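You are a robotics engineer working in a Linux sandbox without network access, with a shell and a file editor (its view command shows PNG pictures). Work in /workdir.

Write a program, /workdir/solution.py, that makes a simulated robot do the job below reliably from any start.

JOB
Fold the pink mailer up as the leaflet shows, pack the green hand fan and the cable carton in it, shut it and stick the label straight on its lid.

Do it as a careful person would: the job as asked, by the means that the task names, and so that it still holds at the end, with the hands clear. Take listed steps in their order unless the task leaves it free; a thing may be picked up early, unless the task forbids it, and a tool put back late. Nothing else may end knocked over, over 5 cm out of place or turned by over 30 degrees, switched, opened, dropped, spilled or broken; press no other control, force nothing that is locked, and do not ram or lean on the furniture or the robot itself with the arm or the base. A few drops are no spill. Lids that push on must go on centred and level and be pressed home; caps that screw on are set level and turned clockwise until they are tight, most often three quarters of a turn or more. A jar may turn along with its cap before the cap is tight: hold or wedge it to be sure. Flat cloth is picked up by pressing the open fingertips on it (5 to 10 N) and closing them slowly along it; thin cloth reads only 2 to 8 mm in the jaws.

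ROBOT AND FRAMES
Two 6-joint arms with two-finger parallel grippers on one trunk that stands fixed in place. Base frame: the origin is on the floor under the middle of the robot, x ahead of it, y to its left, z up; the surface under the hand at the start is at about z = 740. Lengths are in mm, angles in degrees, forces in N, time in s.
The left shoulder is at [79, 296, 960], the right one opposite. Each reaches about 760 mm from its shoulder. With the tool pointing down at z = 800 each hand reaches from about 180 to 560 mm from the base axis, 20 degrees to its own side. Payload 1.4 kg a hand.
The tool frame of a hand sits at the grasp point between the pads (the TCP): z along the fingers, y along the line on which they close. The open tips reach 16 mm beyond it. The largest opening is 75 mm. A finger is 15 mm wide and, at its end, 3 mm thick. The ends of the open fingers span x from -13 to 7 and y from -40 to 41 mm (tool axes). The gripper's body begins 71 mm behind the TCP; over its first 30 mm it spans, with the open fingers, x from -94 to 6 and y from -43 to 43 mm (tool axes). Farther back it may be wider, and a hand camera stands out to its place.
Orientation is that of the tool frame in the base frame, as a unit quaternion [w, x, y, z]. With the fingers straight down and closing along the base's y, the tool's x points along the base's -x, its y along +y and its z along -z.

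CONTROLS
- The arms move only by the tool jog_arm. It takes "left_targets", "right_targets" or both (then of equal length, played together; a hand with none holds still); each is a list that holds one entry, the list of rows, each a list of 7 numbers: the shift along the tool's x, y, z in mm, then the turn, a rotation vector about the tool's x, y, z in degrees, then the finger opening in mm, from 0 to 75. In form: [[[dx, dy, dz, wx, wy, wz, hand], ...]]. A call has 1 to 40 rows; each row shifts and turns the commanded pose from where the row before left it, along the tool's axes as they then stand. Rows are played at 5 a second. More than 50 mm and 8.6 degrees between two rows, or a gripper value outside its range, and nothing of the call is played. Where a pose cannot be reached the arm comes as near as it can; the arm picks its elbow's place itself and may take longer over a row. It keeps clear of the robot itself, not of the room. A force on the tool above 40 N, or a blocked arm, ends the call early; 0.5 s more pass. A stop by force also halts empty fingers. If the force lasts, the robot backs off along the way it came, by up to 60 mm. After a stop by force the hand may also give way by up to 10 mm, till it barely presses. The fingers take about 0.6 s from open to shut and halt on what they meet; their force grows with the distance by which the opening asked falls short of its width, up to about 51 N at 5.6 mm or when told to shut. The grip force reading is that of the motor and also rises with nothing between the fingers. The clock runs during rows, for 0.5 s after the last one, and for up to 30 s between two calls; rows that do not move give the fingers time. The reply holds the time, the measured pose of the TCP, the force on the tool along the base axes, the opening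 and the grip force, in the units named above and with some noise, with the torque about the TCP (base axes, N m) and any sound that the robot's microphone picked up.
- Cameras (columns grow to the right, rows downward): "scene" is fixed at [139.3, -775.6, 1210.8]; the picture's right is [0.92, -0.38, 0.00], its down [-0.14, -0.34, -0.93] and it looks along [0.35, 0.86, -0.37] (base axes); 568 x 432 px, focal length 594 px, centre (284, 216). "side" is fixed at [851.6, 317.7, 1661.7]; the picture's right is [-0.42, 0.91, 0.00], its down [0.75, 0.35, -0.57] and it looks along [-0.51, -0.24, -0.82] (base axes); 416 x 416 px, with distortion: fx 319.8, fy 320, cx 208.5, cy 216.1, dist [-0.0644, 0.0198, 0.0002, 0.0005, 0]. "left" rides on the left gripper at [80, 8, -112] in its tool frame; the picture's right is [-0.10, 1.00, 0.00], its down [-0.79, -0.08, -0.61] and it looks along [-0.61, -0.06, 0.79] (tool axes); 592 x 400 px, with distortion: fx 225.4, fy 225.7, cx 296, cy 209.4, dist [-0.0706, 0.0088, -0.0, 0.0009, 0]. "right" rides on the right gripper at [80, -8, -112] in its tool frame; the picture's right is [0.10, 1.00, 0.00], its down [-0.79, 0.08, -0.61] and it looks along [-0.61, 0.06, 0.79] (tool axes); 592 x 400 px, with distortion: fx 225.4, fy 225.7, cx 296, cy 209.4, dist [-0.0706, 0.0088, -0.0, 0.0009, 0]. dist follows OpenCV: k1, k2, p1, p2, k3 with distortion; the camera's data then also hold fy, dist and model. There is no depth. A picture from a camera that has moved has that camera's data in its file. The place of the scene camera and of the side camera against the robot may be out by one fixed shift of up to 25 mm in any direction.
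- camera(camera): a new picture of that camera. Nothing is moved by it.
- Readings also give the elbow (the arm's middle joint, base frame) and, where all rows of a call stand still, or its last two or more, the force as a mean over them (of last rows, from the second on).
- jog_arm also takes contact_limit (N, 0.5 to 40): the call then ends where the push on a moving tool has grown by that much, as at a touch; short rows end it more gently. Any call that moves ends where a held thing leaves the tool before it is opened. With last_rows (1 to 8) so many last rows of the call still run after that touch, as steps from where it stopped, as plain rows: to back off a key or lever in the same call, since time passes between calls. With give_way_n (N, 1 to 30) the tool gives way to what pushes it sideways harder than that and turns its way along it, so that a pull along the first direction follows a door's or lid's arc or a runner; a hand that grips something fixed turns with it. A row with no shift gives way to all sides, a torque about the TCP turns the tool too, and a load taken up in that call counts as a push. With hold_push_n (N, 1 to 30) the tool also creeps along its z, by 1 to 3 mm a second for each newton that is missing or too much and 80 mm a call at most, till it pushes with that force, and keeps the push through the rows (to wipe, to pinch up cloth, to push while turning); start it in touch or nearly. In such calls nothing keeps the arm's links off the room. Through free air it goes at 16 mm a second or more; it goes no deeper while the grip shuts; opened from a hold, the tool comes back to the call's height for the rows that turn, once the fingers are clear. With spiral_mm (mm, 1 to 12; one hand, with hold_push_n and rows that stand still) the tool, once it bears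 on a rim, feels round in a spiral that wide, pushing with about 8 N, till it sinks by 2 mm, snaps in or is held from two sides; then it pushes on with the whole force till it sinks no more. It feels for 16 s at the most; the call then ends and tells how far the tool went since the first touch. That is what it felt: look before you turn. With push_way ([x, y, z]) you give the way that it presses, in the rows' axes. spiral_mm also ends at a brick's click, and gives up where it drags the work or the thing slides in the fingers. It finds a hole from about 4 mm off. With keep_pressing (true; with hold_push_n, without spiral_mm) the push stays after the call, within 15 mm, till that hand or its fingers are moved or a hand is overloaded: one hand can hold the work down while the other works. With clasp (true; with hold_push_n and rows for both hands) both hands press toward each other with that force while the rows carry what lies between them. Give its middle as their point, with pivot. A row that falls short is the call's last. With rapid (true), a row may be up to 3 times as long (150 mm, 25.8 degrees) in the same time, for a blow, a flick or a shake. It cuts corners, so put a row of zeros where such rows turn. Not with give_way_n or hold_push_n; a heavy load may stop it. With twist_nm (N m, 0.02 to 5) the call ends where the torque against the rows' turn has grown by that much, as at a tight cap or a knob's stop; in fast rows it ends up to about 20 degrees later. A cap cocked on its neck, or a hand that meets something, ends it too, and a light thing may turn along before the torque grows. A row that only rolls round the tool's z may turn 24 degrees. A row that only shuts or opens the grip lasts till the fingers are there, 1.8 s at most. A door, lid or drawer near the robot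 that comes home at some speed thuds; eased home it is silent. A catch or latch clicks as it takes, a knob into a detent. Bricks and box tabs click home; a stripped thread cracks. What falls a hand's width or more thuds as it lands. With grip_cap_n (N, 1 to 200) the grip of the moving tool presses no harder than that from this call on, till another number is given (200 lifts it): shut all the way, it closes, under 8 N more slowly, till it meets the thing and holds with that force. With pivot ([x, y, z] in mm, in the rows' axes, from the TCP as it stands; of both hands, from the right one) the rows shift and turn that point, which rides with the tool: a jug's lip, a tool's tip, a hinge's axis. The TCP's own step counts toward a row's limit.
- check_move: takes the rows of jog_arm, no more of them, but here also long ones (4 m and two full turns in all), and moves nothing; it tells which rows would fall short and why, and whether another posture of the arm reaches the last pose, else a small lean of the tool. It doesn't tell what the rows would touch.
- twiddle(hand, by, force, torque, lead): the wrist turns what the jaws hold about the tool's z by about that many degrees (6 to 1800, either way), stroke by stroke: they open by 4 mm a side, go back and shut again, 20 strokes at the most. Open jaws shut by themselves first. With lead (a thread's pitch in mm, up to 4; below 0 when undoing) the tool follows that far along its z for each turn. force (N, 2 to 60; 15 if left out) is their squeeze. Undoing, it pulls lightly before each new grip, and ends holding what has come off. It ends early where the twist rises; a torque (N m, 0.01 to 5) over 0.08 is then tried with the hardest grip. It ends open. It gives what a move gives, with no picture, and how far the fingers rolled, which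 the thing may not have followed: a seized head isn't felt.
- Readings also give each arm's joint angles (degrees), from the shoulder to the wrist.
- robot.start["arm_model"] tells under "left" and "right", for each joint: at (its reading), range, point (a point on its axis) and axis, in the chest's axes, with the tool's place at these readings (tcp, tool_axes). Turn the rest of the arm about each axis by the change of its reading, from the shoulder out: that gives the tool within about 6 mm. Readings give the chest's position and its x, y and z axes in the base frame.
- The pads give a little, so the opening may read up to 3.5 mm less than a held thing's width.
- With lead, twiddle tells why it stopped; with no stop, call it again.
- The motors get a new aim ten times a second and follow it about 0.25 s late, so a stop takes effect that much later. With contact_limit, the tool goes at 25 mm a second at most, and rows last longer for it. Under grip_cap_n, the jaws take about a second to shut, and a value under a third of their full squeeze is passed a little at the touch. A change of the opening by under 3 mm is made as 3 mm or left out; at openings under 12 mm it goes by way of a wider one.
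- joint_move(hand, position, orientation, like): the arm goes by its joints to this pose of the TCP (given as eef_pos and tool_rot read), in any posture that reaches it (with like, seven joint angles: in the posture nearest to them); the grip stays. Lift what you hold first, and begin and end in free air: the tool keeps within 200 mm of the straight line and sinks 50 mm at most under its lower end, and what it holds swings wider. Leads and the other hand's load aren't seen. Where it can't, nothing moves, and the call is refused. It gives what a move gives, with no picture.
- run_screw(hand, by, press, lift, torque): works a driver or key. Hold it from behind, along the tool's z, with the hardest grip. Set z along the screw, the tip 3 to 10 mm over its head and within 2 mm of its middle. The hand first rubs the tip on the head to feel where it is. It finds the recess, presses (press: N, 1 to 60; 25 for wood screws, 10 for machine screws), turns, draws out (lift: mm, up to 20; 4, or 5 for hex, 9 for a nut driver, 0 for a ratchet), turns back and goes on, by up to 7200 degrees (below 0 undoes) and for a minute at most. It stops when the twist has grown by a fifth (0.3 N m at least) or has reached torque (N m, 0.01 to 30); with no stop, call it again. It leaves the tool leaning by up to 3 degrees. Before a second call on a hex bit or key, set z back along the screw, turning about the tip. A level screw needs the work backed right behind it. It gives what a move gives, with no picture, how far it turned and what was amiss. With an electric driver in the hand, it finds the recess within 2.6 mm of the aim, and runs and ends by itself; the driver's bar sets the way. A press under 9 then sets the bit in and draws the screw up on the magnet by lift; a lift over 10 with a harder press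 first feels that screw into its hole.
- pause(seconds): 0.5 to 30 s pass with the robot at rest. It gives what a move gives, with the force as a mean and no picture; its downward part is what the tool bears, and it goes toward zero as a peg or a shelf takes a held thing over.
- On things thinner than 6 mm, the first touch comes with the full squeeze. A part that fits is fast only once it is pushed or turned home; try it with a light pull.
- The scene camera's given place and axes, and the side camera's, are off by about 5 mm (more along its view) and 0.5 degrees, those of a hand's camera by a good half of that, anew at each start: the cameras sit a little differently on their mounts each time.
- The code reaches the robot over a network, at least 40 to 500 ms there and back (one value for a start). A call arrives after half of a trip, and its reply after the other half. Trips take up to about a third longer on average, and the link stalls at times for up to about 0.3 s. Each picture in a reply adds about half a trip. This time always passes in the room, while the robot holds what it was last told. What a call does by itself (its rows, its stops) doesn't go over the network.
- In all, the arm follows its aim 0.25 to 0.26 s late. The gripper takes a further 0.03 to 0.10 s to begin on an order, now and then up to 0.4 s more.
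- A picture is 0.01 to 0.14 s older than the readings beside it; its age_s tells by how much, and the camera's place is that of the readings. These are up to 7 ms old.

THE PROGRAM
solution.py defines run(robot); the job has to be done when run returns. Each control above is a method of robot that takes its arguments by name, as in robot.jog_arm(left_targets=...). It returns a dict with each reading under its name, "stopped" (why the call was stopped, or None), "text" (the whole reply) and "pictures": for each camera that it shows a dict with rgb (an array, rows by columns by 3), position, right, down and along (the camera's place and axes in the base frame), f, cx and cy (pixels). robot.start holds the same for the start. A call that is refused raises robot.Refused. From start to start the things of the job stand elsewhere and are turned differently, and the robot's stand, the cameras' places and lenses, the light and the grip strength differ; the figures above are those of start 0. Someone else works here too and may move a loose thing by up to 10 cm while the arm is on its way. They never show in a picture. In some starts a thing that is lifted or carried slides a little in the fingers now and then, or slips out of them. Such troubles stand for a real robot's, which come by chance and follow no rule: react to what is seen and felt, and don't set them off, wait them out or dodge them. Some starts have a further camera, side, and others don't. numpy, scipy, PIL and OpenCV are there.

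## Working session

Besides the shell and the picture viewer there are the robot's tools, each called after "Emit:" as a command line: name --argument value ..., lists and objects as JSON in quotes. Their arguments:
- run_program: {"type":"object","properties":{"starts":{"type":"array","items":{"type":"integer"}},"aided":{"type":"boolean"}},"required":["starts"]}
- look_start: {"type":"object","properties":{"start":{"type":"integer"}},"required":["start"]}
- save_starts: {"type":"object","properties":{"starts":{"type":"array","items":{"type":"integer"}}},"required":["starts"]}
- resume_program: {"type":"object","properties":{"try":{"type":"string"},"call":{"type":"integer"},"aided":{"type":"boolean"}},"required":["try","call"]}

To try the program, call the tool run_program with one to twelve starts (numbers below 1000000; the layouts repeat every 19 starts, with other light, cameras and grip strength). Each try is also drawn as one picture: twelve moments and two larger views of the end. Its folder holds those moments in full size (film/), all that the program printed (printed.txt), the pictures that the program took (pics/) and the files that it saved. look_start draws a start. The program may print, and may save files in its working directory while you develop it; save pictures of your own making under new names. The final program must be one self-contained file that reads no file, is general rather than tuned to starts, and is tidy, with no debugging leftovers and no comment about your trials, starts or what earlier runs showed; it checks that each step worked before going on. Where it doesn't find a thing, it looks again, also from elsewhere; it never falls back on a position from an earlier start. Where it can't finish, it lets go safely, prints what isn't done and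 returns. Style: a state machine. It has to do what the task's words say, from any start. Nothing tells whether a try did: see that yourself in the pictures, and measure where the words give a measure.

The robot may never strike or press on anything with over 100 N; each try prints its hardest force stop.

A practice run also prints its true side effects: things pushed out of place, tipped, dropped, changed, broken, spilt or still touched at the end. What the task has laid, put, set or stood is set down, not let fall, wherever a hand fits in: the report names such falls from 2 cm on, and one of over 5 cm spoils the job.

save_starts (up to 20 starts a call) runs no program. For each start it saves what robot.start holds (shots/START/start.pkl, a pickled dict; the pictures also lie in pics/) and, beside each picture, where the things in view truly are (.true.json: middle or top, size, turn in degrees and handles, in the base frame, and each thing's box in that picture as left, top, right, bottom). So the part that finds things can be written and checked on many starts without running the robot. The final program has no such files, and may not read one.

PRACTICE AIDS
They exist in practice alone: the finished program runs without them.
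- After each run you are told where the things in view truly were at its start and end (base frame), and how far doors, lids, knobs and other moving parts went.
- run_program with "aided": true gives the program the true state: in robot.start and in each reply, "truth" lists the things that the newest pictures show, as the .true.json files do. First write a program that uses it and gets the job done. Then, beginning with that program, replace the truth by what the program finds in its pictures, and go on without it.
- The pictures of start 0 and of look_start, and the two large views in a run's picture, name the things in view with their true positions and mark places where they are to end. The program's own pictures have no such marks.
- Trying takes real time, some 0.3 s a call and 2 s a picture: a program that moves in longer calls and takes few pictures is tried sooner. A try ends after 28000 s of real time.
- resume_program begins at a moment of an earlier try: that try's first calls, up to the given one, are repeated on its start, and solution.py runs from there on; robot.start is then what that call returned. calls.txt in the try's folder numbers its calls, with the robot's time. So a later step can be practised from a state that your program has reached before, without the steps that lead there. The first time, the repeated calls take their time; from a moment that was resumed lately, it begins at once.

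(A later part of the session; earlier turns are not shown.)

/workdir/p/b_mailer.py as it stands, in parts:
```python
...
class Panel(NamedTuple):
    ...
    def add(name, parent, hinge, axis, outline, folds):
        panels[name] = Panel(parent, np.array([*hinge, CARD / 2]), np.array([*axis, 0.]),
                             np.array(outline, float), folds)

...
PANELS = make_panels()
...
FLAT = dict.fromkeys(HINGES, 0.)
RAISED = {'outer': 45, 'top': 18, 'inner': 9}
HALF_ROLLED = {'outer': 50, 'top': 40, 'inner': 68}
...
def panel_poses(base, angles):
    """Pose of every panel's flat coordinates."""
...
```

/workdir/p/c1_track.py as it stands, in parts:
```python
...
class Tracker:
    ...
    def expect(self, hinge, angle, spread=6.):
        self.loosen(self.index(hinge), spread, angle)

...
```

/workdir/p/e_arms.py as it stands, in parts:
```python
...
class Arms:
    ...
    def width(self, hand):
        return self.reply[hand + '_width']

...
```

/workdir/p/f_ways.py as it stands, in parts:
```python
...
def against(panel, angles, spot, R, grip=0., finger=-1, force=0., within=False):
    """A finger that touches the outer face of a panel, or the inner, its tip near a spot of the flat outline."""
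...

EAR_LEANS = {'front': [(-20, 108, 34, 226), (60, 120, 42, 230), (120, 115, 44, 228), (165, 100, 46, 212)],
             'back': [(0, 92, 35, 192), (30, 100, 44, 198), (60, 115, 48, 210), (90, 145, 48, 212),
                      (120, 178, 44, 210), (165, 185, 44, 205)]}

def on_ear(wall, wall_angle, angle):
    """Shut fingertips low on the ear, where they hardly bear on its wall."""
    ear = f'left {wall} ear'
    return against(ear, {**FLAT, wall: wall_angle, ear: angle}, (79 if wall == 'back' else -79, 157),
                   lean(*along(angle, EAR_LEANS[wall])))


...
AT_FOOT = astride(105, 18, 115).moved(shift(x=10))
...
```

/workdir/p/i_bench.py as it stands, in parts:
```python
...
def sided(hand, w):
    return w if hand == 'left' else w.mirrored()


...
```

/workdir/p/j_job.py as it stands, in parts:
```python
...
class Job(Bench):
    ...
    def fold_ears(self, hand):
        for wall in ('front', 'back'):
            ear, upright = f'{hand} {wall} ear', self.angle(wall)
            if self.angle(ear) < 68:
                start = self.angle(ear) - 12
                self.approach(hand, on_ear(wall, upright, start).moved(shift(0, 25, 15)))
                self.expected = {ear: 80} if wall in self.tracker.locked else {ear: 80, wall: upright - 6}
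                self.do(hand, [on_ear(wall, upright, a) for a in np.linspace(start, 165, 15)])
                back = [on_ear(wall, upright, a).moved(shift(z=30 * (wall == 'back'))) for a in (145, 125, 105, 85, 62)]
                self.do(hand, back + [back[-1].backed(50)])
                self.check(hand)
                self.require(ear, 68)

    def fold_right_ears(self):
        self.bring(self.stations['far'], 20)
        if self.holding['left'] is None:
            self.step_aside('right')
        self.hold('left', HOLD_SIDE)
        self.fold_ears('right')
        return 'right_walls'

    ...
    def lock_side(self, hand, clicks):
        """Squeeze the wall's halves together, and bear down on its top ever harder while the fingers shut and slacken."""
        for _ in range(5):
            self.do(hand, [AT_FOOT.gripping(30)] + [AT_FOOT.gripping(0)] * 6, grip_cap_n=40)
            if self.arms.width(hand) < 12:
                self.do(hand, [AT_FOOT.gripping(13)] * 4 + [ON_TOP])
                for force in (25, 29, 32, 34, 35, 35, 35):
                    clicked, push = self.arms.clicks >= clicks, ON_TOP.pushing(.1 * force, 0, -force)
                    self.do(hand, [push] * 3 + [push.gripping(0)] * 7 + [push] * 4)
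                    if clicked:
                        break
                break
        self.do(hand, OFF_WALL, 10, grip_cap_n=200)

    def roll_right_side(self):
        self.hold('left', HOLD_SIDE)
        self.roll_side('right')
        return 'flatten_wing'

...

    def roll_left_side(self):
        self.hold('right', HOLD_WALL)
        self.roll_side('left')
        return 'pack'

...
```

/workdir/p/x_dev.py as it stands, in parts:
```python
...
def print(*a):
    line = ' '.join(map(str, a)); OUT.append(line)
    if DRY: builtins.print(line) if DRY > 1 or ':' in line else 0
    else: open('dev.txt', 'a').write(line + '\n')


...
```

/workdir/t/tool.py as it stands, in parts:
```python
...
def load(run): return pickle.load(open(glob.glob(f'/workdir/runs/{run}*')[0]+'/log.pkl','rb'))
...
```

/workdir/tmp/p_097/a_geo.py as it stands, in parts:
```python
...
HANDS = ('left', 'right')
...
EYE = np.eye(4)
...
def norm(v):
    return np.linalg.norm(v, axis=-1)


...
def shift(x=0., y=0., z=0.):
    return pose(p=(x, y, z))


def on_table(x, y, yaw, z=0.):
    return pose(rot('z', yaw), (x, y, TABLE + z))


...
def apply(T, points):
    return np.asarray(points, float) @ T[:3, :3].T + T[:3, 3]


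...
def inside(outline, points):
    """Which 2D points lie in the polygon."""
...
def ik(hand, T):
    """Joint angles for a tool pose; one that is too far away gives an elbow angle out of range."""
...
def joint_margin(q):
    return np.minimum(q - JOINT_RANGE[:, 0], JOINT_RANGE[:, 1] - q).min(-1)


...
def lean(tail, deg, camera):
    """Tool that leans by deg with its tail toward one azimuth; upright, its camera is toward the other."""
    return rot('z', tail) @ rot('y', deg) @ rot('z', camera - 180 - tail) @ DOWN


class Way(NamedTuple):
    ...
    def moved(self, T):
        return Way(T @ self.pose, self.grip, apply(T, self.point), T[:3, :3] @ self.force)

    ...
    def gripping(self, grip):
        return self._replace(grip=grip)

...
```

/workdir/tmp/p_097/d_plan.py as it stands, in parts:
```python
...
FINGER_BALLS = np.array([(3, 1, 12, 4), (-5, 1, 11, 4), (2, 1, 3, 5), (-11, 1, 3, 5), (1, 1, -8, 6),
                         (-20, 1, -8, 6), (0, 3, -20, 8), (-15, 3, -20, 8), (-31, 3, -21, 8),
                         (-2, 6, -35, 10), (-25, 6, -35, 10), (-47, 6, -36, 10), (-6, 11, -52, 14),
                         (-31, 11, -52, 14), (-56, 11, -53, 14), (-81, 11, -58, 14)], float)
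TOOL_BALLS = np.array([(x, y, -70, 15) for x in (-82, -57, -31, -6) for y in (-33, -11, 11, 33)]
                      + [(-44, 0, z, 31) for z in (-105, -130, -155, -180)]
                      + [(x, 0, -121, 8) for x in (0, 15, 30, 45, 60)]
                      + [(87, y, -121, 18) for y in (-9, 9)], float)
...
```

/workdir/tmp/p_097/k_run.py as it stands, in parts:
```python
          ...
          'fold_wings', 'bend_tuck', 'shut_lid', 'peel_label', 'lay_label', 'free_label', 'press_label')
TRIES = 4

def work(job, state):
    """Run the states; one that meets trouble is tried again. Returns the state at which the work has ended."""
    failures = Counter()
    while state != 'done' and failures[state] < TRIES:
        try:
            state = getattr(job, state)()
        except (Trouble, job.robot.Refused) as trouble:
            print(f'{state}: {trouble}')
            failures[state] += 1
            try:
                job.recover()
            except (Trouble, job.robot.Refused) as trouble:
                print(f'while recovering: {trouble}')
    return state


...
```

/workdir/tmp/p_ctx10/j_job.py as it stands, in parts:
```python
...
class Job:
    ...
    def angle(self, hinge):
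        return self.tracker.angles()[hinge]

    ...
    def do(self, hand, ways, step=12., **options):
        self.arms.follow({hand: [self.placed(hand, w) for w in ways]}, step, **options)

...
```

```bash
cd /workdir/t; cat v.py | head -30; cat > ears.py <<'E'
from v import *
import glob,sys
for d in sorted(glob.glob('/workdir/runs/09[2-9]_start*'))+sorted(glob.glob('/workdir/runs/1*_start*')):
    name=d.split('/')[-1]
    try: L=pickle.load(open(d+'/log.pkl','rb'))
    except Exception as e: continue
    for h in ('right','left'):
        E=[l for l in L if 'fold_ears' in l['stack'] and any(h in s for s in l['stack']) and l['call']=='jog_arm' and 'do' in l['stack']]
        R=[l for l in L if 'lift_edge' in l['stack'] and f'roll_{h}_side' in l['stack'] and l['call']=='jog_arm']
        if not E: continue
        a=lambda l,k: f"{l['ang'][h+' '+k]:.0f}"+('' if h+' '+k in l['seen'] else '?')
        print(name,h[0],' '.join(a(l,'front ear')+'/'+a(l,'back ear') for l in E[:6]),'| lift',*[f"{a(l,'outer')},{a(l,'top')},{a(l,'inner')} e{a(l,'front ear')}/{a(l,'back ear')}" for l in R[4:5]], f"fw{E[-1]['ang']['front']:.0f} bw{E[-1]['ang']['back']:.0f}")
E
python3 ears.py
```

```text
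"usage: v.py run_start n1,n2,... [cols] [scale] [m]: logged pictures with the tracker's overlay"
from data import *
def logs(name): return pickle.load(open(f'/workdir/runs/{name}/log.pkl','rb'))
def tracker_at(name,L,n,after=True):
    t=Tracker(start_of(name,L)); l=next(l for l in L if l['n']>=n and l['P'] is not None); t.x=l['x'].copy(); t.P=l['P'].copy(); t.locked=set(l['locked'])
    if after: t.x=next((k['x'] for k in L if k['n']>n and k['call']!='camera'),L[-1]['x']).copy()
    return t
def start_of(name,L):
    st={'pictures':{}}
    for h in HANDS:
        l=next((l for l in L if l['call']=='camera' and l['kw']['camera']==h),None)
        if l is None: s0=start(0); st['pictures'][h]=s0['pictures'][h]; st.update({k:v for k,v in s0.items() if k.startswith(h)}); continue
        st['pictures'][h]=l['r']['pictures'][h]; st.update({k:v for k,v in l['arms'].items() if k.startswith(h)})
    return st
def view_of(l): c=l['kw']['camera']; return View(c,l['r']['pictures'][c],l['arms'])
if __name__=='__main__':
    name=sys.argv[1].replace(':','_start'); L=logs(name); ims=[]; sc=float(sys.argv[4]) if len(sys.argv)>4 else 1
    for n in eval('[%s]'%sys.argv[2]):
        l=next(l for l in L if l['n']>=n and l['call']=='camera'); v=view_of(l); t=tracker_at(name,L,l['n'])
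        mode=sys.argv[5] if len(sys.argv)>5 else 'o'
        if 'o' in mode: ims.append(over(v,t,f"{l['n']} {v.name}",sc))
        if 'r' in mode: im=cv2.resize(v.pic['rgb'][...,::-1].copy(),None,fx=sc,fy=sc,interpolation=cv2.INTER_AREA); cv2.putText(im,f"{l['n']} {v.name}",(4,20),0,.6,(0,255,255),2); ims.append(im)
        if 'm' in mode: ims.append(cv2.resize(masks(v),None,fx=sc,fy=sc))
    sheet(ims,int(sys.argv[3]) if len(sys.argv)>3 else 2)
092_start0 r 152/-15 78/-15 84/-14 78/-14 103/152 78/60 | lift 0,21,34 e78/84 fw81 bw71
092_start12 r 154/-14 79/-14 86/154 79/79 | lift 1,35,15 e79/79 fw78 bw75
092_start12 l 155/-14 79/-14? 120/160 79/82 | lift 2,32,15 e79/82 fw88 bw88
092_start15 r 149/-18 78/-18 102/155 78/81 | lift 2,37,16 e78/81 fw79 bw77
092_start15 l 158/-17 82/-17? 126/154 81/80 | lift 3,33,14 e81/80 fw88 bw88
092_start3 r 151/-15 77/-15 123/-14 72/-14 77/1 77/1 | lift 1,34,22 e77/80 fw75 bw73
092_start6 r 150/-16 77/-16 113/155 77/79 | lift 2,36,16 e77/79 fw80 bw75
092_start7 r 150/-15 78/-15 117/153 78/79 | lift 2,34,15 e78/79 fw79 bw76
097_start57 r 152/-15 78/-15 81/-15 78/-15 | lift fw80 bw82
097_start58 r 152/-15 78/-15 84/158 78/81 | lift 0,20,32 e78/81 fw79 bw75
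097_start58 l 155/-15 80/-15? 123/157 80/81 | lift 1,34,15 e80/81 fw88 bw88
097_start60 r 153/-13 78/-13 80/1 78/1 81/156 78/80 | lift 2,34,21 e78/80 fw78 bw73
097_start60 l 156/-13 80/-13? 122/156 80/80 | lift 0,30,25 e80/80 fw88 bw88
097_start61 r 149/-10 76/-10 81/153 76/78 | lift 2,32,20 e76/78 fw80 bw73
097_start62 r 153/-14 80/-14 118/153 80/79 | lift 2,35,17 e80/79 fw79 bw77
097_start62 l 156/-14 82/-14? 126/155 80/81 | lift 2,34,16 e80/81 fw88 bw88
097_start65 r 150/-14 77/-14 80/155 77/80 | lift 2,36,16 e77/80 fw78 bw74
097_start65 l 156/-14 79/-14? 122/154 79/78 | lift 3,31,16 e79/78 fw88 bw88
097_start66 r 151/-15 77/-15 86/154 77/78 | lift 1,40,16 e77/78 fw80 bw75
097_start66 l 158/-14 81/-14? | lift fw88 bw88
097_start68 r 149/-15 76/-15 77/2 76/2 80/156 76/80 | lift 1,32,24 e76/80 fw78 bw74
097_start68 l 157/-15 81/-15? 124/154 80/79 | lift -0,34,17 e80/79 fw88 bw88
097_start70 r 149/-17 77/-17 121/153 75/79 | lift 2,36,14 e75/79 fw81 bw80
097_start71 r 151/-15 78/-15 78/155 78/80 | lift 1,22,35 e77/80 fw78 bw73
097_start73 r 151/-17 78/-17 86/154 78/80 | lift 2,36,18 e78/80 fw79 bw76
097_start73 l 156/-17 81/-17? 126/154 80/80 | lift 1,35,17 e80/80 fw88 bw88
097_start74 r 150/-15 77/-15 81/154 77/79 | lift 1,34,15 e77/79 fw77 bw75
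097_start74 l 156/-15 80/-15 124/158 80/82 | lift 2,32,16 e80/81 fw88 bw88
099_start61 l 152/-10 77/-10 131/151 62/76 | lift 5,26,15 e62/76 fw89 bw88
```

```bash
cd /workdir; cat p/d_plan.py | sed -n 1,127p
```

```text
# ---------------------------------------------------------------- clearance and free paths

class Block(NamedTuple):
    """A box-shaped obstacle: the pose of its middle and half its size."""
    pose: np.ndarray
    half: np.ndarray


def block(T, low, high):
    low, high = np.array(low, float), np.array(high, float)
    return Block(T @ shift(*(low + high) / 2), (high - low) / 2)


FURNITURE = [block(EYE, (-500, -1500, 0), (1500, 1500, TABLE)),
             block(EYE, (-200, -450, 790), (150, 450, 850)),
             block(EYE, (20, 260, 850), (100, 340, 990)),
             block(EYE, (20, -340, 850), (100, -260, 990)),
             block(EYE, (-100, -35, 850), (0, 35, 1800))]

# Balls (x, y, z, radius) that fill one finger, the tool, and the links by their joint's number.
FINGER_BALLS = np.array([(3, 1, 12, 4), (-5, 1, 11, 4), (2, 1, 3, 5), (-11, 1, 3, 5), (1, 1, -8, 6),
                         (-20, 1, -8, 6), (0, 3, -20, 8), (-15, 3, -20, 8), (-31, 3, -21, 8),
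                         (-2, 6, -35, 10), (-25, 6, -35, 10), (-47, 6, -36, 10), (-6, 11, -52, 14),
                         (-31, 11, -52, 14), (-56, 11, -53, 14), (-81, 11, -58, 14)], float)
TOOL_BALLS = np.array([(x, y, -70, 15) for x in (-82, -57, -31, -6) for y in (-33, -11, 11, 33)]
                      + [(-44, 0, z, 31) for z in (-105, -130, -155, -180)]
                      + [(x, 0, -121, 8) for x in (0, 15, 30, 45, 60)]
                      + [(87, y, -121, 18) for y in (-9, 9)], float)
LINK_BALLS = {2: np.array([(-60, 0, z, 38) for z in (40, 85, 130, 175, 215)], float),
              3: np.array([(-50, 0, 74, 34), (-80, 0, 74, 34), (0, -14, 0, 36), (0, 14, 0, 36),
                           (-42, 0, 42, 27)], float)}
NO_LOAD = np.zeros((0, 4))


def arm_balls(hand, Q, grip, load=NO_LOAD):
    """Centres (posture, ball, 3) and radii of the balls that fill an arm and what it holds."""
    joints = chain(hand, np.atleast_2d(Q))
    finger = FINGER_BALLS + [0, grip / 2, 0, 0]
    tool = np.vstack([finger, finger * [1, -1, 1, 1], TOOL_BALLS, load]) + [*WRIST_TO_TCP, 0]
    parts = {5: tool, **LINK_BALLS}
    centres = [joints[j][0][:, None] + balls[:, :3] @ joints[j][2].transpose(0, 2, 1)
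               for j, balls in parts.items()]
    return np.concatenate(centres, 1), np.concatenate([balls[:, 3] for balls in parts.values()])


def mailer_blocks(base, angles):
    blocks = []
    for name, T in panel_poses(base, angles).items():
        outline = PANELS[name].outline
        parts = [outline[[0, 2, -1]], outline[3:7]] if name.endswith('wing') else [outline]
        blocks += [block(T, (*part.min(0), 0), (*part.max(0), CARD)) for part in parts]
    return blocks


def clearances(centres, radii, blocks, other=None):
    """Distance (posture, obstacle) from the balls to each block and, last, to the other arm's balls."""
    gaps = []
    for b in blocks:
        d = np.abs((centres - b.pose[:3, 3]) @ b.pose[:3, :3]) - b.half
        gaps.append((norm(np.maximum(d, 0)) + np.minimum(d.max(-1), 0) - radii).min(-1))
    if other is not None:
        theirs = other[0][0]
        square = (centres ** 2).sum(-1)[..., None] + (theirs ** 2).sum(-1) - 2 * centres @ theirs.T
        gaps.append((np.sqrt(np.abs(square)) - radii[:, None] - other[1]).min((1, 2)))
    return np.stack(gaps, -1)


def find_path(hand, start, goal, gaps, margin=18.):
    """Postures that lead from start to goal; gaps(postures) gives their clearances."""
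    def marks(Q):
        p, _, R = chain(hand, np.atleast_2d(Q))[-1]
        return np.hstack([p + R @ (WRIST_TO_TCP + v) for v in (TIP, (87, 0, -121), (-44, 0, -190))]) / 3 ** .5

    ends = np.array([start, goal])
    end_marks, end_gaps = marks(ends), gaps(ends)

    def free(Q):
        away = norm(marks(Q)[:, None] - end_marks)
        needed = np.minimum(margin, (end_gaps - 2 + .2 * away[..., None]).min(1))
        return (gaps(Q) > needed).all(1)

    def passable(a, b):
        steps = int(max(norm(marks(a) - marks(b))[0] / 9, np.abs(a - b).max() / 3)) + 2
        return free(np.linspace(a, b, steps)).all()

    if passable(start, goal):
        return [start, goal]
    random = np.random.default_rng(0)
    nodes = []
    for end in ends:
        T = fk(hand, end)
        nodes += [ik(hand, shift(z=up) @ T @ shift(z=-back)) for up in (0, 40, 90, 160) for back in (0, 40, 90)][1:]
        nodes += [ik(hand, shift(-x, y * SIDE[hand], up) @ T) for x in (15, 60, 120) for y in (0, 70, 150, 240) for up in (15, 80)]
    for spread in (30, 60, 100):
        for _ in range(110):
            T = fk(hand, start + np.clip(random.uniform(-.3, 1.3), 0, 1) * (goal - start))
            step = random.normal((-.2, .4 * SIDE[hand], .8), .8) * spread
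            nodes.append(ik(hand, shift(*step) @ T @ pose(from_rotvec(random.normal(0, spread / 8, 3)))))
    nodes = np.array(nodes)
    nodes = nodes[joint_margin(nodes) > 3]
    nodes = np.vstack([ends, nodes[free(nodes)]])
    M = marks(nodes)
    cost = 30 + norm(M[:, None] - M)
    cost += cost ** 2 / 600
    known = set()
    for _ in range(1500):
        before = dijkstra(cost, indices=1, return_predecessors=True)[1]
        if before[0] < 0:
            break
        route = [0]
        while route[-1] != 1:
            route.append(before[route[-1]])
        for i, j in zip(route, route[1:]):
            if (i, j) not in known and not passable(nodes[i], nodes[j]):
                cost[i, j] = cost[j, i] = np.inf
                cost[[i, j]] += 25
                break
            known.add((i, j))
        else:
            path = [0]
            while path[-1] != 1:
                later = route[route.index(path[-1]) + 1:]
                path.append(next(j for j in later[::-1] if j == later[0] or passable(nodes[path[-1]], nodes[j])))
            return list(nodes[path])
    raise Trouble(f'no free way for the {hand} arm')
```

```bash
cd /workdir/t; cat > swap.py <<'E'
from v import *
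import glob
src=''.join(open(f).read() for f in sorted(glob.glob('/workdir/p/[a-k]*_*.py'))); exec(src)
def toolballs(w):
    f=FINGER_BALLS+[0,w.grip/2,0,0]; B=np.vstack([f,f*[1,-1,1,1],TOOL_BALLS]); return apply(w.pose,B[:,:3])[None],B[:,3]
def gap(w,angles,name):
    T=panel_poses(EYE,{**FLAT,**angles})[name]; o=PANELS[name].outline
    pts=np.array([(x,y,1.5) for x in np.linspace(o[:,0].min(),o[:,0].max(),25) for y in np.linspace(o[:,1].min(),o[:,1].max(),25)]); pts=pts[inside(o,pts[:,:2])]
    c,r=toolballs(w); D=norm(c[0][:,None]-apply(T,pts))-r[:,None]-1.5; return D.min(), np.unravel_index(D.argmin(),D.shape)[0]
for a in np.linspace(-27,165,15):
    w=on_ear('back',86,a); f=on_ear('front',86,a)
    print(round(a),'back stroke vs open front ear %.0f (%d)'%gap(w,{'front':86,'left front ear':-10},'left front ear'),'vs folded %.0f (%d)'%gap(w,{'front':86,'left front ear':78},'left front ear'),'front wall %.0f (%d)'%gap(w,{'front':86},'front'),
      '| front stroke vs folded back ear %.0f (%d)'%gap(f,{'back':86,'left back ear':79},'left back ear'))
E
python3 swap.py
```

```text
-27 back stroke vs open front ear 104 (58) vs folded 96 (57) front wall 124 (57) | front stroke vs folded back ear 96 (36)
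-13 back stroke vs open front ear 100 (58) vs folded 92 (16) front wall 124 (57) | front stroke vs folded back ear 97 (17)
0 back stroke vs open front ear 95 (58) vs folded 81 (16) front wall 122 (57) | front stroke vs folded back ear 85 (17)
14 back stroke vs open front ear 86 (58) vs folded 70 (16) front wall 118 (57) | front stroke vs folded back ear 73 (17)
28 back stroke vs open front ear 77 (58) vs folded 60 (16) front wall 114 (57) | front stroke vs folded back ear 61 (17)
42 back stroke vs open front ear 64 (58) vs folded 48 (16) front wall 101 (57) | front stroke vs folded back ear 48 (17)
55 back stroke vs open front ear 51 (58) vs folded 37 (16) front wall 87 (57) | front stroke vs folded back ear 37 (17)
69 back stroke vs open front ear 40 (58) vs folded 25 (0) front wall 68 (57) | front stroke vs folded back ear 28 (17)
83 back stroke vs open front ear 32 (47) vs folded 11 (22) front wall 52 (57) | front stroke vs folded back ear 20 (17)
96 back stroke vs open front ear 14 (47) vs folded -6 (25) front wall 35 (45) | front stroke vs folded back ear 15 (19)
110 back stroke vs open front ear 6 (47) vs folded -10 (12) front wall 18 (46) | front stroke vs folded back ear 13 (21)
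124 back stroke vs open front ear 6 (47) vs folded -10 (47) front wall 12 (47) | front stroke vs folded back ear 10 (24)
138 back stroke vs open front ear 10 (47) vs folded -10 (47) front wall 12 (47) | front stroke vs folded back ear 8 (24)
151 back stroke vs open front ear 19 (47) vs folded -0 (47) front wall 17 (55) | front stroke vs folded back ear 2 (27)
165 back stroke vs open front ear 31 (47) vs folded 10 (47) front wall 9 (55) | front stroke vs folded back ear -0 (30)
```

```bash
cd /workdir/t; cat >> swap.py <<'E'
print()
import itertools
def all_gaps(w,wall,a):
    out={}
    A={'front':86,'back':86,'left front ear':-10,'left back ear':79 if wall=='front' else a}
    out['other ear']=gap(w,A,'left front ear' if wall=='back' else 'left back ear')[0]
    for n in ('front','back','lid','left wing'): out[n]=gap(w,{**A,'left wing':0},n)[0]
    return out
def jm(w):
    return min(joint_margin(ik(h,sided(h,w).moved(on_table(371,y,0)).pose)) for h in HANDS for y in (10,100))
for wall,rows in (('back',[(90,145,48,212),(105,162,46,211),(120,178,44,210),(140,181,44,208),(165,185,44,205)]),('front',[(120,115,44,228),(145,107,45,219),(165,100,46,212)])):
  for a,*l0 in rows:
    ear=f'left {wall} ear'
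    def mk(l): return against(ear,{**FLAT,wall:86,ear:a},(79 if wall=='back' else -79,157),lean(*l))
    w=mk(l0); print(wall,a,l0,{k:round(v) for k,v in all_gaps(w,wall,a).items()},round(jm(w)))
    res=[]
    for d in itertools.product((-16,-8,0,8,16),(-8,-4,0,4),(-16,-8,0,8)):
        l=np.add(l0,d); w=mk(l); g=all_gaps(w,wall,a); res.append((min(min(g.values()),jm(w)+4)-norm(d)*.08,list(l),{k:round(v) for k,v in g.items()},round(jm(w))))
    for r in sorted(res,key=lambda r:-r[0])[:2]: print('     ',[int(x) for x in r[1]],*r[2:])
E
python3 swap.py | tail -25
```

```text
back 90 [145, 48, 212] {'other ear': 21, 'front': 46, 'back': 46, 'lid': 68, 'left wing': 24} 22
      [129, 48, 220] {'other ear': 31, 'front': 53, 'back': 45, 'lid': 69, 'left wing': 32} 30
      [129, 52, 220] {'other ear': 30, 'front': 55, 'back': 45, 'lid': 70, 'left wing': 38} 28
back 105 [162, 46, 211] {'other ear': 8, 'front': 22, 'back': 42, 'lid': 55, 'left wing': 32} 17
      [146, 50, 195] {'other ear': 22, 'front': 27, 'back': 41, 'lid': 52, 'left wing': 22} 20
      [154, 46, 195] {'other ear': 20, 'front': 25, 'back': 41, 'lid': 43, 'left wing': 24} 20
back 120 [178, 44, 210] {'other ear': 4, 'front': 11, 'back': 38, 'lid': 34, 'left wing': 32} 21
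      [170, 40, 194] {'other ear': 20, 'front': 22, 'back': 35, 'lid': 23, 'left wing': 19} 25
      [162, 44, 194] {'other ear': 19, 'front': 22, 'back': 37, 'lid': 29, 'left wing': 22} 22
back 140 [181, 44, 208] {'other ear': 12, 'front': 13, 'back': 29, 'lid': 23, 'left wing': 22} 25
      [165, 48, 192] {'other ear': 20, 'front': 20, 'back': 30, 'lid': 25, 'left wing': 23} 21
      [173, 44, 192] {'other ear': 20, 'front': 23, 'back': 30, 'lid': 19, 'left wing': 20} 25
back 165 [185, 44, 205] {'other ear': 31, 'front': 9, 'back': 14, 'lid': 6, 'left wing': 13} 32
      [169, 48, 213] {'other ear': 24, 'front': 10, 'back': 14, 'lid': 13, 'left wing': 11} 24
      [177, 48, 205] {'other ear': 26, 'front': 9, 'back': 14, 'lid': 13, 'left wing': 13} 26
front 120 [115, 44, 228] {'other ear': 12, 'front': 28, 'back': 68, 'lid': 74, 'left wing': 38} 31
      [131, 48, 236] {'other ear': 19, 'front': 20, 'back': 74, 'lid': 89, 'left wing': 58} 20
      [131, 44, 236] {'other ear': 19, 'front': 20, 'back': 74, 'lid': 86, 'left wing': 53} 22
front 145 [107, 45, 219] {'other ear': 4, 'front': 17, 'back': 50, 'lid': 57, 'left wing': 23} 35
      [115, 49, 227] {'other ear': 14, 'front': 11, 'back': 67, 'lid': 72, 'left wing': 42} 28
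      [115, 45, 227] {'other ear': 12, 'front': 11, 'back': 64, 'lid': 68, 'left wing': 37} 29
front 165 [100, 46, 212] {'other ear': 0, 'front': 5, 'back': 37, 'lid': 43, 'left wing': 20} 38
      [100, 50, 220] {'other ear': 7, 'front': 5, 'back': 48, 'lid': 55, 'left wing': 33} 33
      [100, 46, 220] {'other ear': 5, 'front': 5, 'back': 45, 'lid': 51, 'left wing': 28} 35
```

```bash
cd /workdir; python3 - <<'E'
def sub(f,a,b):
    s=open(f).read(); assert s.count(a)==1,(f,a,s.count(a)); open(f,'w').write(s.replace(a,b))
sub('p/f_ways.py',"""EAR_LEANS = {'front': [(-20, 108, 34, 226), (60, 120, 42, 230), (120, 115, 44, 228), (165, 100, 46, 212)],
             'back': [(0, 92, 35, 192), (30, 100, 44, 198), (60, 115, 48, 210), (90, 145, 48, 212),
                      (120, 178, 44, 210), (165, 185, 44, 205)]}""",
"""EAR_LEANS = {'back': [(0, 92, 35, 192), (30, 100, 44, 198), (60, 115, 48, 205), (90, 138, 48, 202),
                      (120, 166, 43, 194), (140, 173, 45, 195), (165, 179, 47, 204)],
             'front': [(-20, 108, 34, 226), (60, 120, 42, 230), (120, 120, 45, 231), (145, 112, 47, 225), (165, 101, 48, 218)]}""")
sub('p/j_job.py',"""        for wall in ('front', 'back'):
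            ear, upright""","""        for wall in ('back', 'front'):
            ear, upright""")
sub('p/j_job.py',"""                back = [on_ear(wall, upright, a).moved(shift(z=30 * (wall == 'back'))) for a in (145, 125, 105, 85, 62)]
""","""                back = [on_ear(wall, upright, a) for a in (145, 125, 105, 85, 62)]
""")
sub('p/j_job.py',"""    def fold_right_ears(self):""","""    def ears_open(self, hand):
        \"\"\"An ear that stands too far out jams the side wall as it rises.\"\"\"
        return self.angle(f'{hand} outer') < 25 and min(self.angle(f'{hand} {wall} ear') for wall in EAR_LEANS) < 66

    def fold_right_ears(self):""")
sub('p/j_job.py',"""        for _ in range(5):
            self.do(hand, [AT_FOOT.gripping(30)] + [AT_FOOT.gripping(0)] * 6, grip_cap_n=40)
            if self.arms.width(hand) < 12:""","""        for _ in range(5):
            self.do(hand, [AT_FOOT.gripping(30)] + [AT_FOOT.gripping(0)] * 6, grip_cap_n=40)
            if self.arms.width(hand) < 5:
                for wall in EAR_LEANS:
                    self.tracker.expect(f'{hand} {wall} ear', 35)
                self.otherwise.append({f'{hand} {panel}': angle for panel, angle in SLIPPED.items()})
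                break
            if self.arms.width(hand) < 12:""")
sub('p/b_mailer.py',"RAISED = {","SLIPPED = {'outer': 0, 'top': 40, 'inner': 2}\nRAISED = {")
sub('p/j_job.py',"""    def roll_right_side(self):
""","""    def roll_right_side(self):
        if self.ears_open('right'):
            return 'fold_right_ears'
""")
sub('p/j_job.py',"""    def roll_left_side(self):
""","""    def roll_left_side(self):
        if self.ears_open('left'):
            return 'fold_left_ears'
""")
sub('p/k_run.py',"""    failures = Counter()
    while state != 'done' and failures[state] < TRIES:
        try:""","""    tries = Counter()
    while state != 'done' and tries[state] < TRIES:
        tries[state] += 1
        try:""")
sub('p/k_run.py',"""            failures[state] += 1
""","")
sub('p/k_run.py',"TRIES = 4","TRIES = 5")
E
sh b.sh 'GUARD=False'; cat t/dry.py | head -60; nproc
```

```text
"usage: dry.py layouts [verbose]; kinematic run of the whole job with true places"
import sys,pickle,os,builtins
sys.path.insert(0,'/workdir/t'); import data as T, numpy as np, time
g={'__name__':'sol'}; exec(compile(open(os.environ.get('SOL','/workdir/solution.py')).read(),'solution.py','exec'),g); g['DRY']=2 if len(sys.argv)>2 else 1; g['RESUME']=False; g['STOP']=os.environ.get('STOP'); g['TRIES']=1; worst={}
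class Fake:
    Refused=KeyboardInterrupt
    def __init__(s,n): s.start=T.start(n); s.start.pop('truth',0); s.t=0; s.last={}; s.w={}
    def __getattr__(s,k):
        def call(**kw):
            if k=='check_move': return dict(text='every row is in reach')
            j=s.job; r=dict(s.start,stopped=None,text='time: 0',truth=[]); s.t+=.5+.2*max([len(v[0]) for a,v in kw.items() if a.endswith('targets')],default=0); r['time_s']=s.t
            for h in T.HANDS:
                A=j.arms.aim[h]
                for x in kw.get(h+'_targets',[[]])[0]: A=A@T.pose(T.from_rotvec(x[3:6]),x[:3])
                A=s.last.get(h,A); gr=kw[h+'_targets'][0][-1][6] if h+'_targets' in kw else j.arms.grip[h]; r[h+'_eef_pos']=A[:3,3]; r[h+'_tool_rot']=np.roll(T.Rotation.from_matrix(A[:3,:3]).as_quat(),1); r[h+'_width']=max(gr,s.w.get(h,2.5))
            j.arms.clicks+=2
            return r
        return call
D=g['Dev']; J=g['Job']; init=D.__init__
def init2(s,r): fake.job=s; init(s,r)
D.__init__=init2
follow=g['Arms'].follow; travel=g['Arms'].travel; true={}
def follow2(s,ways,*a,**k):
    f=sys._getframe(1)
    while f.f_code.co_name in('do','follow2'): f=f.f_back
    name=f.f_code.co_name; j=fake.job; w=worst.setdefault(name,dict(lim=(99,),hand=(99,),plate=(99,),goods=(99,),feeder=(99,),q1=(99,),lean=(99,)))
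    for i in range(min(map(len,ways.values()))):
        for h in ways: true[h]=(ways[h][i].pose,ways[h][i].grip)
        B={h:T.arm_balls(h,T.ik(h,true.get(h,(s.where(h),))[0]),true.get(h,(0,s.grip[h]))[1]) for h in T.HANDS}
        w['hand']=min(w['hand'],(T.clearances(*B['left'],[],B['right']).min(),))
        for h in ways:
            q=T.ik(h,s.aim_for(h,ways[h][i])); w['lim']=min(w['lim'],(T.joint_margin(q),h[0],str(q.round())))
            w['q1']=min(w['q1'],(74-q[1],h[0])); C=s.tracker.command(h,ways[h][i].pose); w['lean']=min(w['lean'],(-T.norm(T.to_rotvec((T.inv(C)@g['within_reach'](h,C))[:3,:3])),h[0]))
            w['plate']=min(w['plate'],(T.clearances(*T.arm_balls(h,q,ways[h][i].grip),T.FURNITURE[1:]).min(),h[0]))
            gaps=T.clearances(*B[h],j.surroundings()[5:])[0]
            if name not in('peel_label',): w['feeder']=min(w['feeder'],(gaps[0],h[0]))
            if name not in('pick','pull','put') and len(gaps)>1: w['goods']=min(w['goods'],(gaps[1:].min(),h[0]))
    for h in ways: fake.last[h]=s.tracker.command(h,ways[h][-1].pose)
    follow(s,ways,*a,**k)
def travel2(s,h,w,*a,**k):
    fake.last.pop(h,0); true.pop(h,0); t=time.time()
    try: travel(s,h,w,*a,**k)
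    except g['Trouble']:
        pickle.dump((h,T.ik(h,s.where(h)),T.ik(h,w.pose),max(w.grip,s.grip[h]),s.load[h],[tuple(b) for b in a[0]],s.balls(T.OTHER[h])),open(f'/workdir/tmp/fail{N}.pkl','wb')); raise
    if time.time()-t>8: print('slow plan %.0f s'%(time.time()-t),sys._getframe(2).f_code.co_name)
g['Arms'].follow=follow2; g['Arms'].travel=travel2
D.look=D.find_mailer=D.sight=D.recover=lambda s,*a,**k:None; D.views=lambda s,*a:[]
def check(s,h):
    for k,v in s.expected.items(): s.tracker.expect(k,v)
D.lag=lambda s,h:0
D.check=check
pick=J.pick
def pick2(s,name,grasp): fake.w['left']=g['GOODS'][name].width; pick(s,name,grasp); fake.w['left']=2.5
J.pick=pick2
D.locate=lambda s,n,*a:T.shift(x=-125)@s.things[n]
g['fit_label']=lambda p,c,guess,*a:(guess,60); g['fit_goods']=lambda t,v,n,guess:(guess,1)
D.in_box=lambda s,n:s.goto('left',g['OVER_BOX']) or True
class V:
    def __init__(s,n): s.name=n; s.pic=fake.start['pictures'][n]; s.white=np.ones(s.pic['rgb'].shape[:2])
D.view=lambda s,n:V(n)
2
```

```bash
cd /workdir; sed -i 's/s.w.get(h,2.5)/s.w.get(h,8.5)/; s/fake.w\[.left.\]=2.5/fake.w["left"]=8.5/' t/dry.py; (RAND=100 python3 t/dry.py 2,6 2>&1 | tail -12 | cut -c1-200) & (RAND=100 python3 t/dry.py 0,15 2>&1 | tail -12 | cut -c1-200); wait
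```

```text
--- 0
done press_label t=636 0 troubles
  edge 128.0 [array([320.,  10.]), array([320.,  10.]), array([371.,  80.])] park fan [230. 420.] 90 43.6772 grip (32, 0) [369.2  73.5] 3
   hold plate 8 r
   roll_side feeder -1 r
--- 15
done press_label t=659 0 troubles
  edge 220.0 [array([320.,  10.]), array([330.,  10.]), array([371.,  10.])] park carton [510. 380.] -90 38.2 park fan [350. 440.] 0 3.82 grip (32, 0) [376.2  14.1] 1
   crease_back_wall q1 -1 l
   roll_side goods -5 l
--- 2
done press_label t=653 0 troubles
  edge 116.0 [array([320.,  10.]), array([320.,  10.]), array([371.,  10.])] park fan [230. 400.] 90 43.6772 park carton [530. 360.] -150 36.0372 grip (32, 0) [368.8  11. ] 2
--- 6
done press_label t=681 0 troubles
  edge 272.0 [array([320.,  10.]), array([382.,  10.]), array([371.,  10.])] park carton [590. 380.] 0 47.4972 park fan [430. 460.] 0 26.2344 grip (32, -6) [376.9  17.9] -2
   pull q1 -6 l
```

Emit:
run_program --starts '[76,78,79,82,83,85,86,88,89,90,91,94]' --aided true

```text
start 76: the program ran to its end; ended at 635 s after 444 calls; force stops 0; side effects: none; picture: runs/100_start76/film.png
truly, at the start (base frame, mm): pink mailer middle [327.0, -46.0, 741.0], turned -95.0 degrees; green hand fan middle [279.0, 425.0, 761.0], turned 143.0 degrees; pink mailer inside top [331.0, -46.0, 743.0], turned -95.0 degrees; cable carton middle [506.0, 403.0, 749.0], turned -171.0 degrees; label middle [492.0, -310.0, 815.0], turned -108.0 degrees; pink mailer front wall middle [228.0, -37.0, 741.0], turned to 0.0 degrees (shut 90.0, open 0.0); pink mailer right outer wall middle [313.0, -196.0, 741.0], turned to -0.0 degrees (shut 90.0, open 0.0); pink mailer back wall middle [425.0, -55.0, 741.0], turned to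 -0.0 degrees (shut 90.0, open 0.0); pink mailer right front ear middle [217.0, -174.0, 741.0], turned to -0.0 degrees (shut 90.0, open 0.0); pink mailer left inner wall middle [348.0, 185.0, 741.0], turned to 0.0 degrees (shut 90.0, open 0.0); pink mailer right back ear middle [411.0, -192.0, 741.0], turned to 0.0 degrees (shut 90.0, open 0.0); pink mailer left wall top middle [345.0, 145.0, 741.0], turned to 0.0 degrees (shut 90.0, open 0.0); pink mailer right wall top middle [309.0, -237.0, 741.0], turned to 0.0 degrees (shut 90.0, open 0.0); pink mailer left outer wall middle [341.0, 104.0, 741.0], turned to 0.0 degrees (shut 90.0, open 0.0); pink mailer right inner wall middle [305.0, -277.0, 741.0], turned to 0.0 degrees (shut 90.0, open 0.0); pink mailer left front ear middle [242.0, 100.0, 741.0], turned to -0.0 degrees (shut 90.0, open 0.0)
truly, at the end (base frame, mm): pink mailer middle [370.0, 73.0, 741.0], turned -91.0 degrees; green hand fan middle [226.0, 450.0, 761.0], turned -1.0 degrees; pink mailer inside top [374.0, 73.0, 743.0], turned -91.0 degrees; cable carton middle [506.0, 403.0, 749.0], turned -171.0 degrees; label middle [492.0, -310.0, 815.0], turned -108.0 degrees; pink mailer left lid wing middle [429.0, 200.0, 877.0], turned to 23.4 degrees (shut 90.0, open 0.0); pink mailer right lid wing middle [434.0, -59.0, 876.0], turned to 0.2 degrees (shut 90.0, open 0.0); pink mailer left wall top middle [375.0, 265.0, 742.0], turned to 0.6 degrees (shut 90.0, open 0.0); pink mailer left inner wall middle [376.0, 305.0, 742.0], turned to -0.0 degrees (shut 90.0, open 0.0); pink mailer right wall top middle [365.0, -118.0, 742.0], turned to 0.8 degrees (shut 90.0, open 0.0); pink mailer left back ear middle [444.0, 208.0, 777.0], turned to -15.7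 degrees (shut 90.0, open 0.0); pink mailer left front ear middle [306.0, 212.0, 777.0], turned to -6.8 degrees (shut 90.0, open 0.0); pink mailer right inner wall middle [364.0, -159.0, 742.0], turned to 0.2 degrees (shut 90.0, open 0.0); pink mailer right back ear middle [403.0, -42.0, 779.0], turned to 80.1 degrees (shut 90.0, open 0.0); pink mailer right front ear middle [330.0, -41.0, 780.0], turned to 79.8 degrees (shut 90.0, open 0.0); pink mailer left outer wall middle [374.0, 224.0, 741.0], turned to -0.0 degrees (shut 90.0, open 0.0)
truly, parts that move: pink mailer front wall turns from 90 (shut) to 0 (open) degrees: 0 at the start, 0 to 145.1 on the way, 85.4 at the end; pink mailer right outer wall turns from 90 (shut) to 0 (open) degrees: -0 at the start, -0.1 to 1.6 on the way, -0 at the end; pink mailer back wall turns from 90 (shut) to 0 (open) degrees: -0 at the start, -1.2 to 150.2 on the way, 87.6 at the end; pink mailer right front ear turns from 90 (shut) to 0 (open) degrees: -0 at the start, -19.5 to 153.3 on the way, 79.8 at the end; pink mailer left inner wall turns from 90 (shut) to 0 (open) degrees: 0 at the start, 0 to 0.2 on the way, -0 at the end; pink mailer right back ear turns from 90 (shut) to 0 (open) degrees: 0 at the start, -35.3 to 153.9 on the way, 80.1 at the end; pink mailer left wall top turns from 90 (shut) to 0 (open) degrees: 0 at the start, 0 to 0.6 on the way, 0.6 at the end; pink mailer right wall top turns from 90 (shut) to 0 (open) degrees: 0 at the start, 0 to 1.1 on the way, 0.8 at the end
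right_walls right_walls t=630 5 troubles

start 78: the program ran to its end; ended at 911 s after 658 calls; force stops 0; side effects: none; picture: runs/100_start78/film.png
truly, at the start (base frame, mm): pink mailer middle [318.0, -10.0, 741.0], turned -92.0 degrees; green hand fan middle [248.0, 391.0, 761.0], turned -166.0 degrees; pink mailer inside top [322.0, -10.0, 743.0], turned -92.0 degrees; cable carton middle [532.0, 304.0, 749.0], turned -173.0 degrees; label middle [503.0, -377.0, 815.0], turned -97.0 degrees; pink mailer left outer wall middle [322.0, 141.0, 741.0], turned to 0.0 degrees (shut 90.0, open 0.0); pink mailer left wall top middle [324.0, 182.0, 741.0], turned to 0.0 degrees (shut 90.0, open 0.0); pink mailer left inner wall middle [325.0, 222.0, 741.0], turned to 0.0 degrees (shut 90.0, open 0.0); pink mailer right front ear middle [216.0, -144.0, 741.0], turned to -0.0 degrees (shut 90.0, open 0.0); pink mailer left front ear middle [224.0, 131.0, 741.0], turned to -0.0 degrees (shut 90.0, open 0.0); pink mailer right outer wall middle [313.0, -160.0, 741.0], turned to -0.0 degrees (shut 90.0, open 0.0); pink mailer front wall middle [219.0, -7.0, 741.0], turned to 0.0 degrees (shut 90.0, open 0.0); pink mailer left back ear middle [420.0, 125.0, 741.0], turned to 0.0 degrees (shut 90.0, open 0.0); pink mailer right wall top middle [312.0, -201.0, 741.0], turned to 0.0 degrees (shut 90.0, open 0.0); pink mailer right inner wall middle [311.0, -242.0, 741.0], turned to 0.0 degrees (shut 90.0, open 0.0); pink mailer right back ear middle [412.0, -150.0, 741.0], turned to 0.0 degrees (shut 90.0, open 0.0)
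truly, at the end (base frame, mm): label middle [390.0, 21.0, 819.0], turned -91.0 degrees; pink mailer left wall top middle [387.0, 131.0, 816.0], turned to 91.0 degrees (shut 90.0, open 0.0); pink mailer left outer wall middle [387.0, 135.0, 779.0], turned to 89.6 degrees (shut 90.0, open 0.0); pink mailer left lid wing middle [387.0, 123.0, 789.0], turned to 89.6 degrees (shut 90.0, open 0.0); pink mailer right wall top middle [384.0, -89.0, 817.0], turned to 88.6 degrees (shut 90.0, open 0.0); pink mailer right outer wall middle [384.0, -93.0, 779.0], turned to 89.6 degrees (shut 90.0, open 0.0); pink mailer right lid wing middle [384.0, -80.0, 789.0], turned to 91.6 degrees (shut 90.0, open 0.0); pink mailer right inner wall middle [384.0, -85.0, 780.0], turned to 90.9 degrees (shut 90.0, open 0.0); pink mailer lid middle [386.0, 21.0, 818.0], turned to 87.9 degrees (shut 90.0, open 0.0); label feeder middle [536.0, -381.0, 777.0], turned -97.0 degrees; pink mailer tuck flap middle [326.0, 22.0, 785.0], turned to 91.7 degrees (shut 90.0, open 0.0); pink mailer front wall middle [323.0, 22.0, 779.0], turned to 89.3 degrees (shut 90.0, open 0.0); pink mailer back wall middle [446.0, 20.0, 779.0], turned to 91.0 degrees (shut 90.0, open 0.0); mailer leaflet middle [772.0, -78.0, 873.0], turned -83.0 degrees
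truly, parts that move: pink mailer left outer wall turns from 90 (shut) to 0 (open) degrees: 0 at the start, -0.1 to 90.3 on the way, 89.6 at the end; pink mailer left wall top turns from 90 (shut) to 0 (open) degrees: 0 at the start, 0 to 99.4 on the way, 91 at the end; pink mailer left inner wall turns from 90 (shut) to 0 (open) degrees: 0 at the start, 0 to 108.5 on the way, 88.4 at the end; pink mailer right front ear turns from 90 (shut) to 0 (open) degrees: -0 at the start, -22.8 to 152.8 on the way, 89.6 at the end; pink mailer left front ear turns from 90 (shut) to 0 (open) degrees: -0 at the start, -22.8 to 154.5 on the way, 89.5 at the end; pink mailer right outer wall turns from 90 (shut) to 0 (open) degrees: -0 at the start, -0.1 to 90.3 on the way, 89.6 at the end; pink mailer front wall turns from 90 (shut) to 0 (open) degrees: 0 at the start, 0 to 146.4 on the way, 89.3 at the end; pink mailer left back ear turns from 90 (shut) to 0 (open) degrees: 0 at the start, -29.2 to 152.8 on the way, 89.6 at the end
done press_label t=911 1 troubles

start 79: the program ran to its end; ended at 954 s after 605 calls; force stops 0; side effects: mb label is still touched; picture: runs/100_start79/film.png
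truly, at the start (base frame, mm): pink mailer middle [410.0, 41.0, 742.0], turned -82.0 degrees; green hand fan middle [330.0, 285.0, 764.0], turned -86.0 degrees; pink mailer inside top [414.0, 41.0, 743.0], turned -82.0 degrees; cable carton middle [520.0, 351.0, 749.0], turned -24.0 degrees; label middle [478.0, -373.0, 815.0], turned -54.0 degrees; pink mailer right front ear middle [333.0, -110.0, 741.0], turned to 0.0 degrees (shut 90.0, open 0.0); pink mailer front wall middle [312.0, 26.0, 741.0], turned to 0.0 degrees (shut 90.0, open 0.0); pink mailer right outer wall middle [432.0, -108.0, 742.0], turned to -0.0 degrees (shut 90.0, open 0.0); pink mailer right wall top middle [438.0, -149.0, 742.0], turned to 0.0 degrees (shut 90.0, open 0.0); pink mailer right inner wall middle [444.0, -189.0, 742.0], turned to 0.0 degrees (shut 90.0, open 0.0); pink mailer left front ear middle [293.0, 163.0, 741.0], turned to -0.0 degrees (shut 90.0, open 0.0); pink mailer left inner wall middle [376.0, 270.0, 741.0], turned to -0.0 degrees (shut 90.0, open 0.0); pink mailer right back ear middle [527.0, -81.0, 742.0], turned to -0.0 degrees (shut 90.0, open 0.0); pink mailer left wall top middle [382.0, 231.0, 741.0], turned to -0.0 degrees (shut 90.0, open 0.0); pink mailer back wall middle [508.0, 55.0, 742.0], turned to -0.0 degrees (shut 90.0, open 0.0); pink mailer left outer wall middle [388.0, 190.0, 741.0], turned to -0.0 degrees (shut 90.0, open 0.0)
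truly, at the end (base frame, mm): label middle [462.0, -384.0, 873.0], turned -61.0 degrees; label feeder middle [505.0, -354.0, 777.0], turned -54.0 degrees; pink mailer left wall top middle [396.0, 113.0, 816.0], turned to 91.4 degrees (shut 90.0, open 0.0); pink mailer left outer wall middle [395.0, 116.0, 779.0], turned to 89.6 degrees (shut 90.0, open 0.0); pink mailer left inner wall middle [396.0, 109.0, 779.0], turned to 88.1 degrees (shut 90.0, open 0.0); pink mailer left lid wing middle [398.0, 104.0, 786.0], turned to 93.1 degrees (shut 90.0, open 0.0); pink mailer lid middle [410.0, 4.0, 814.0], turned to 91.1 degrees (shut 90.0, open 0.0); pink mailer right wall top middle [424.0, -106.0, 817.0], turned to 89.1 degrees (shut 90.0, open 0.0); pink mailer back wall middle [470.0, 12.0, 779.0], turned to 91.0 degrees (shut 90.0, open 0.0); pink mailer right outer wall middle [425.0, -109.0, 779.0], turned to 89.6 degrees (shut 90.0, open 0.0); pink mailer right inner wall middle [424.0, -102.0, 780.0], turned to 90.3 degrees (shut 90.0, open 0.0); pink mailer front wall middle [349.0, -4.0, 779.0], turned to 89.3 degrees (shut 90.0, open 0.0)
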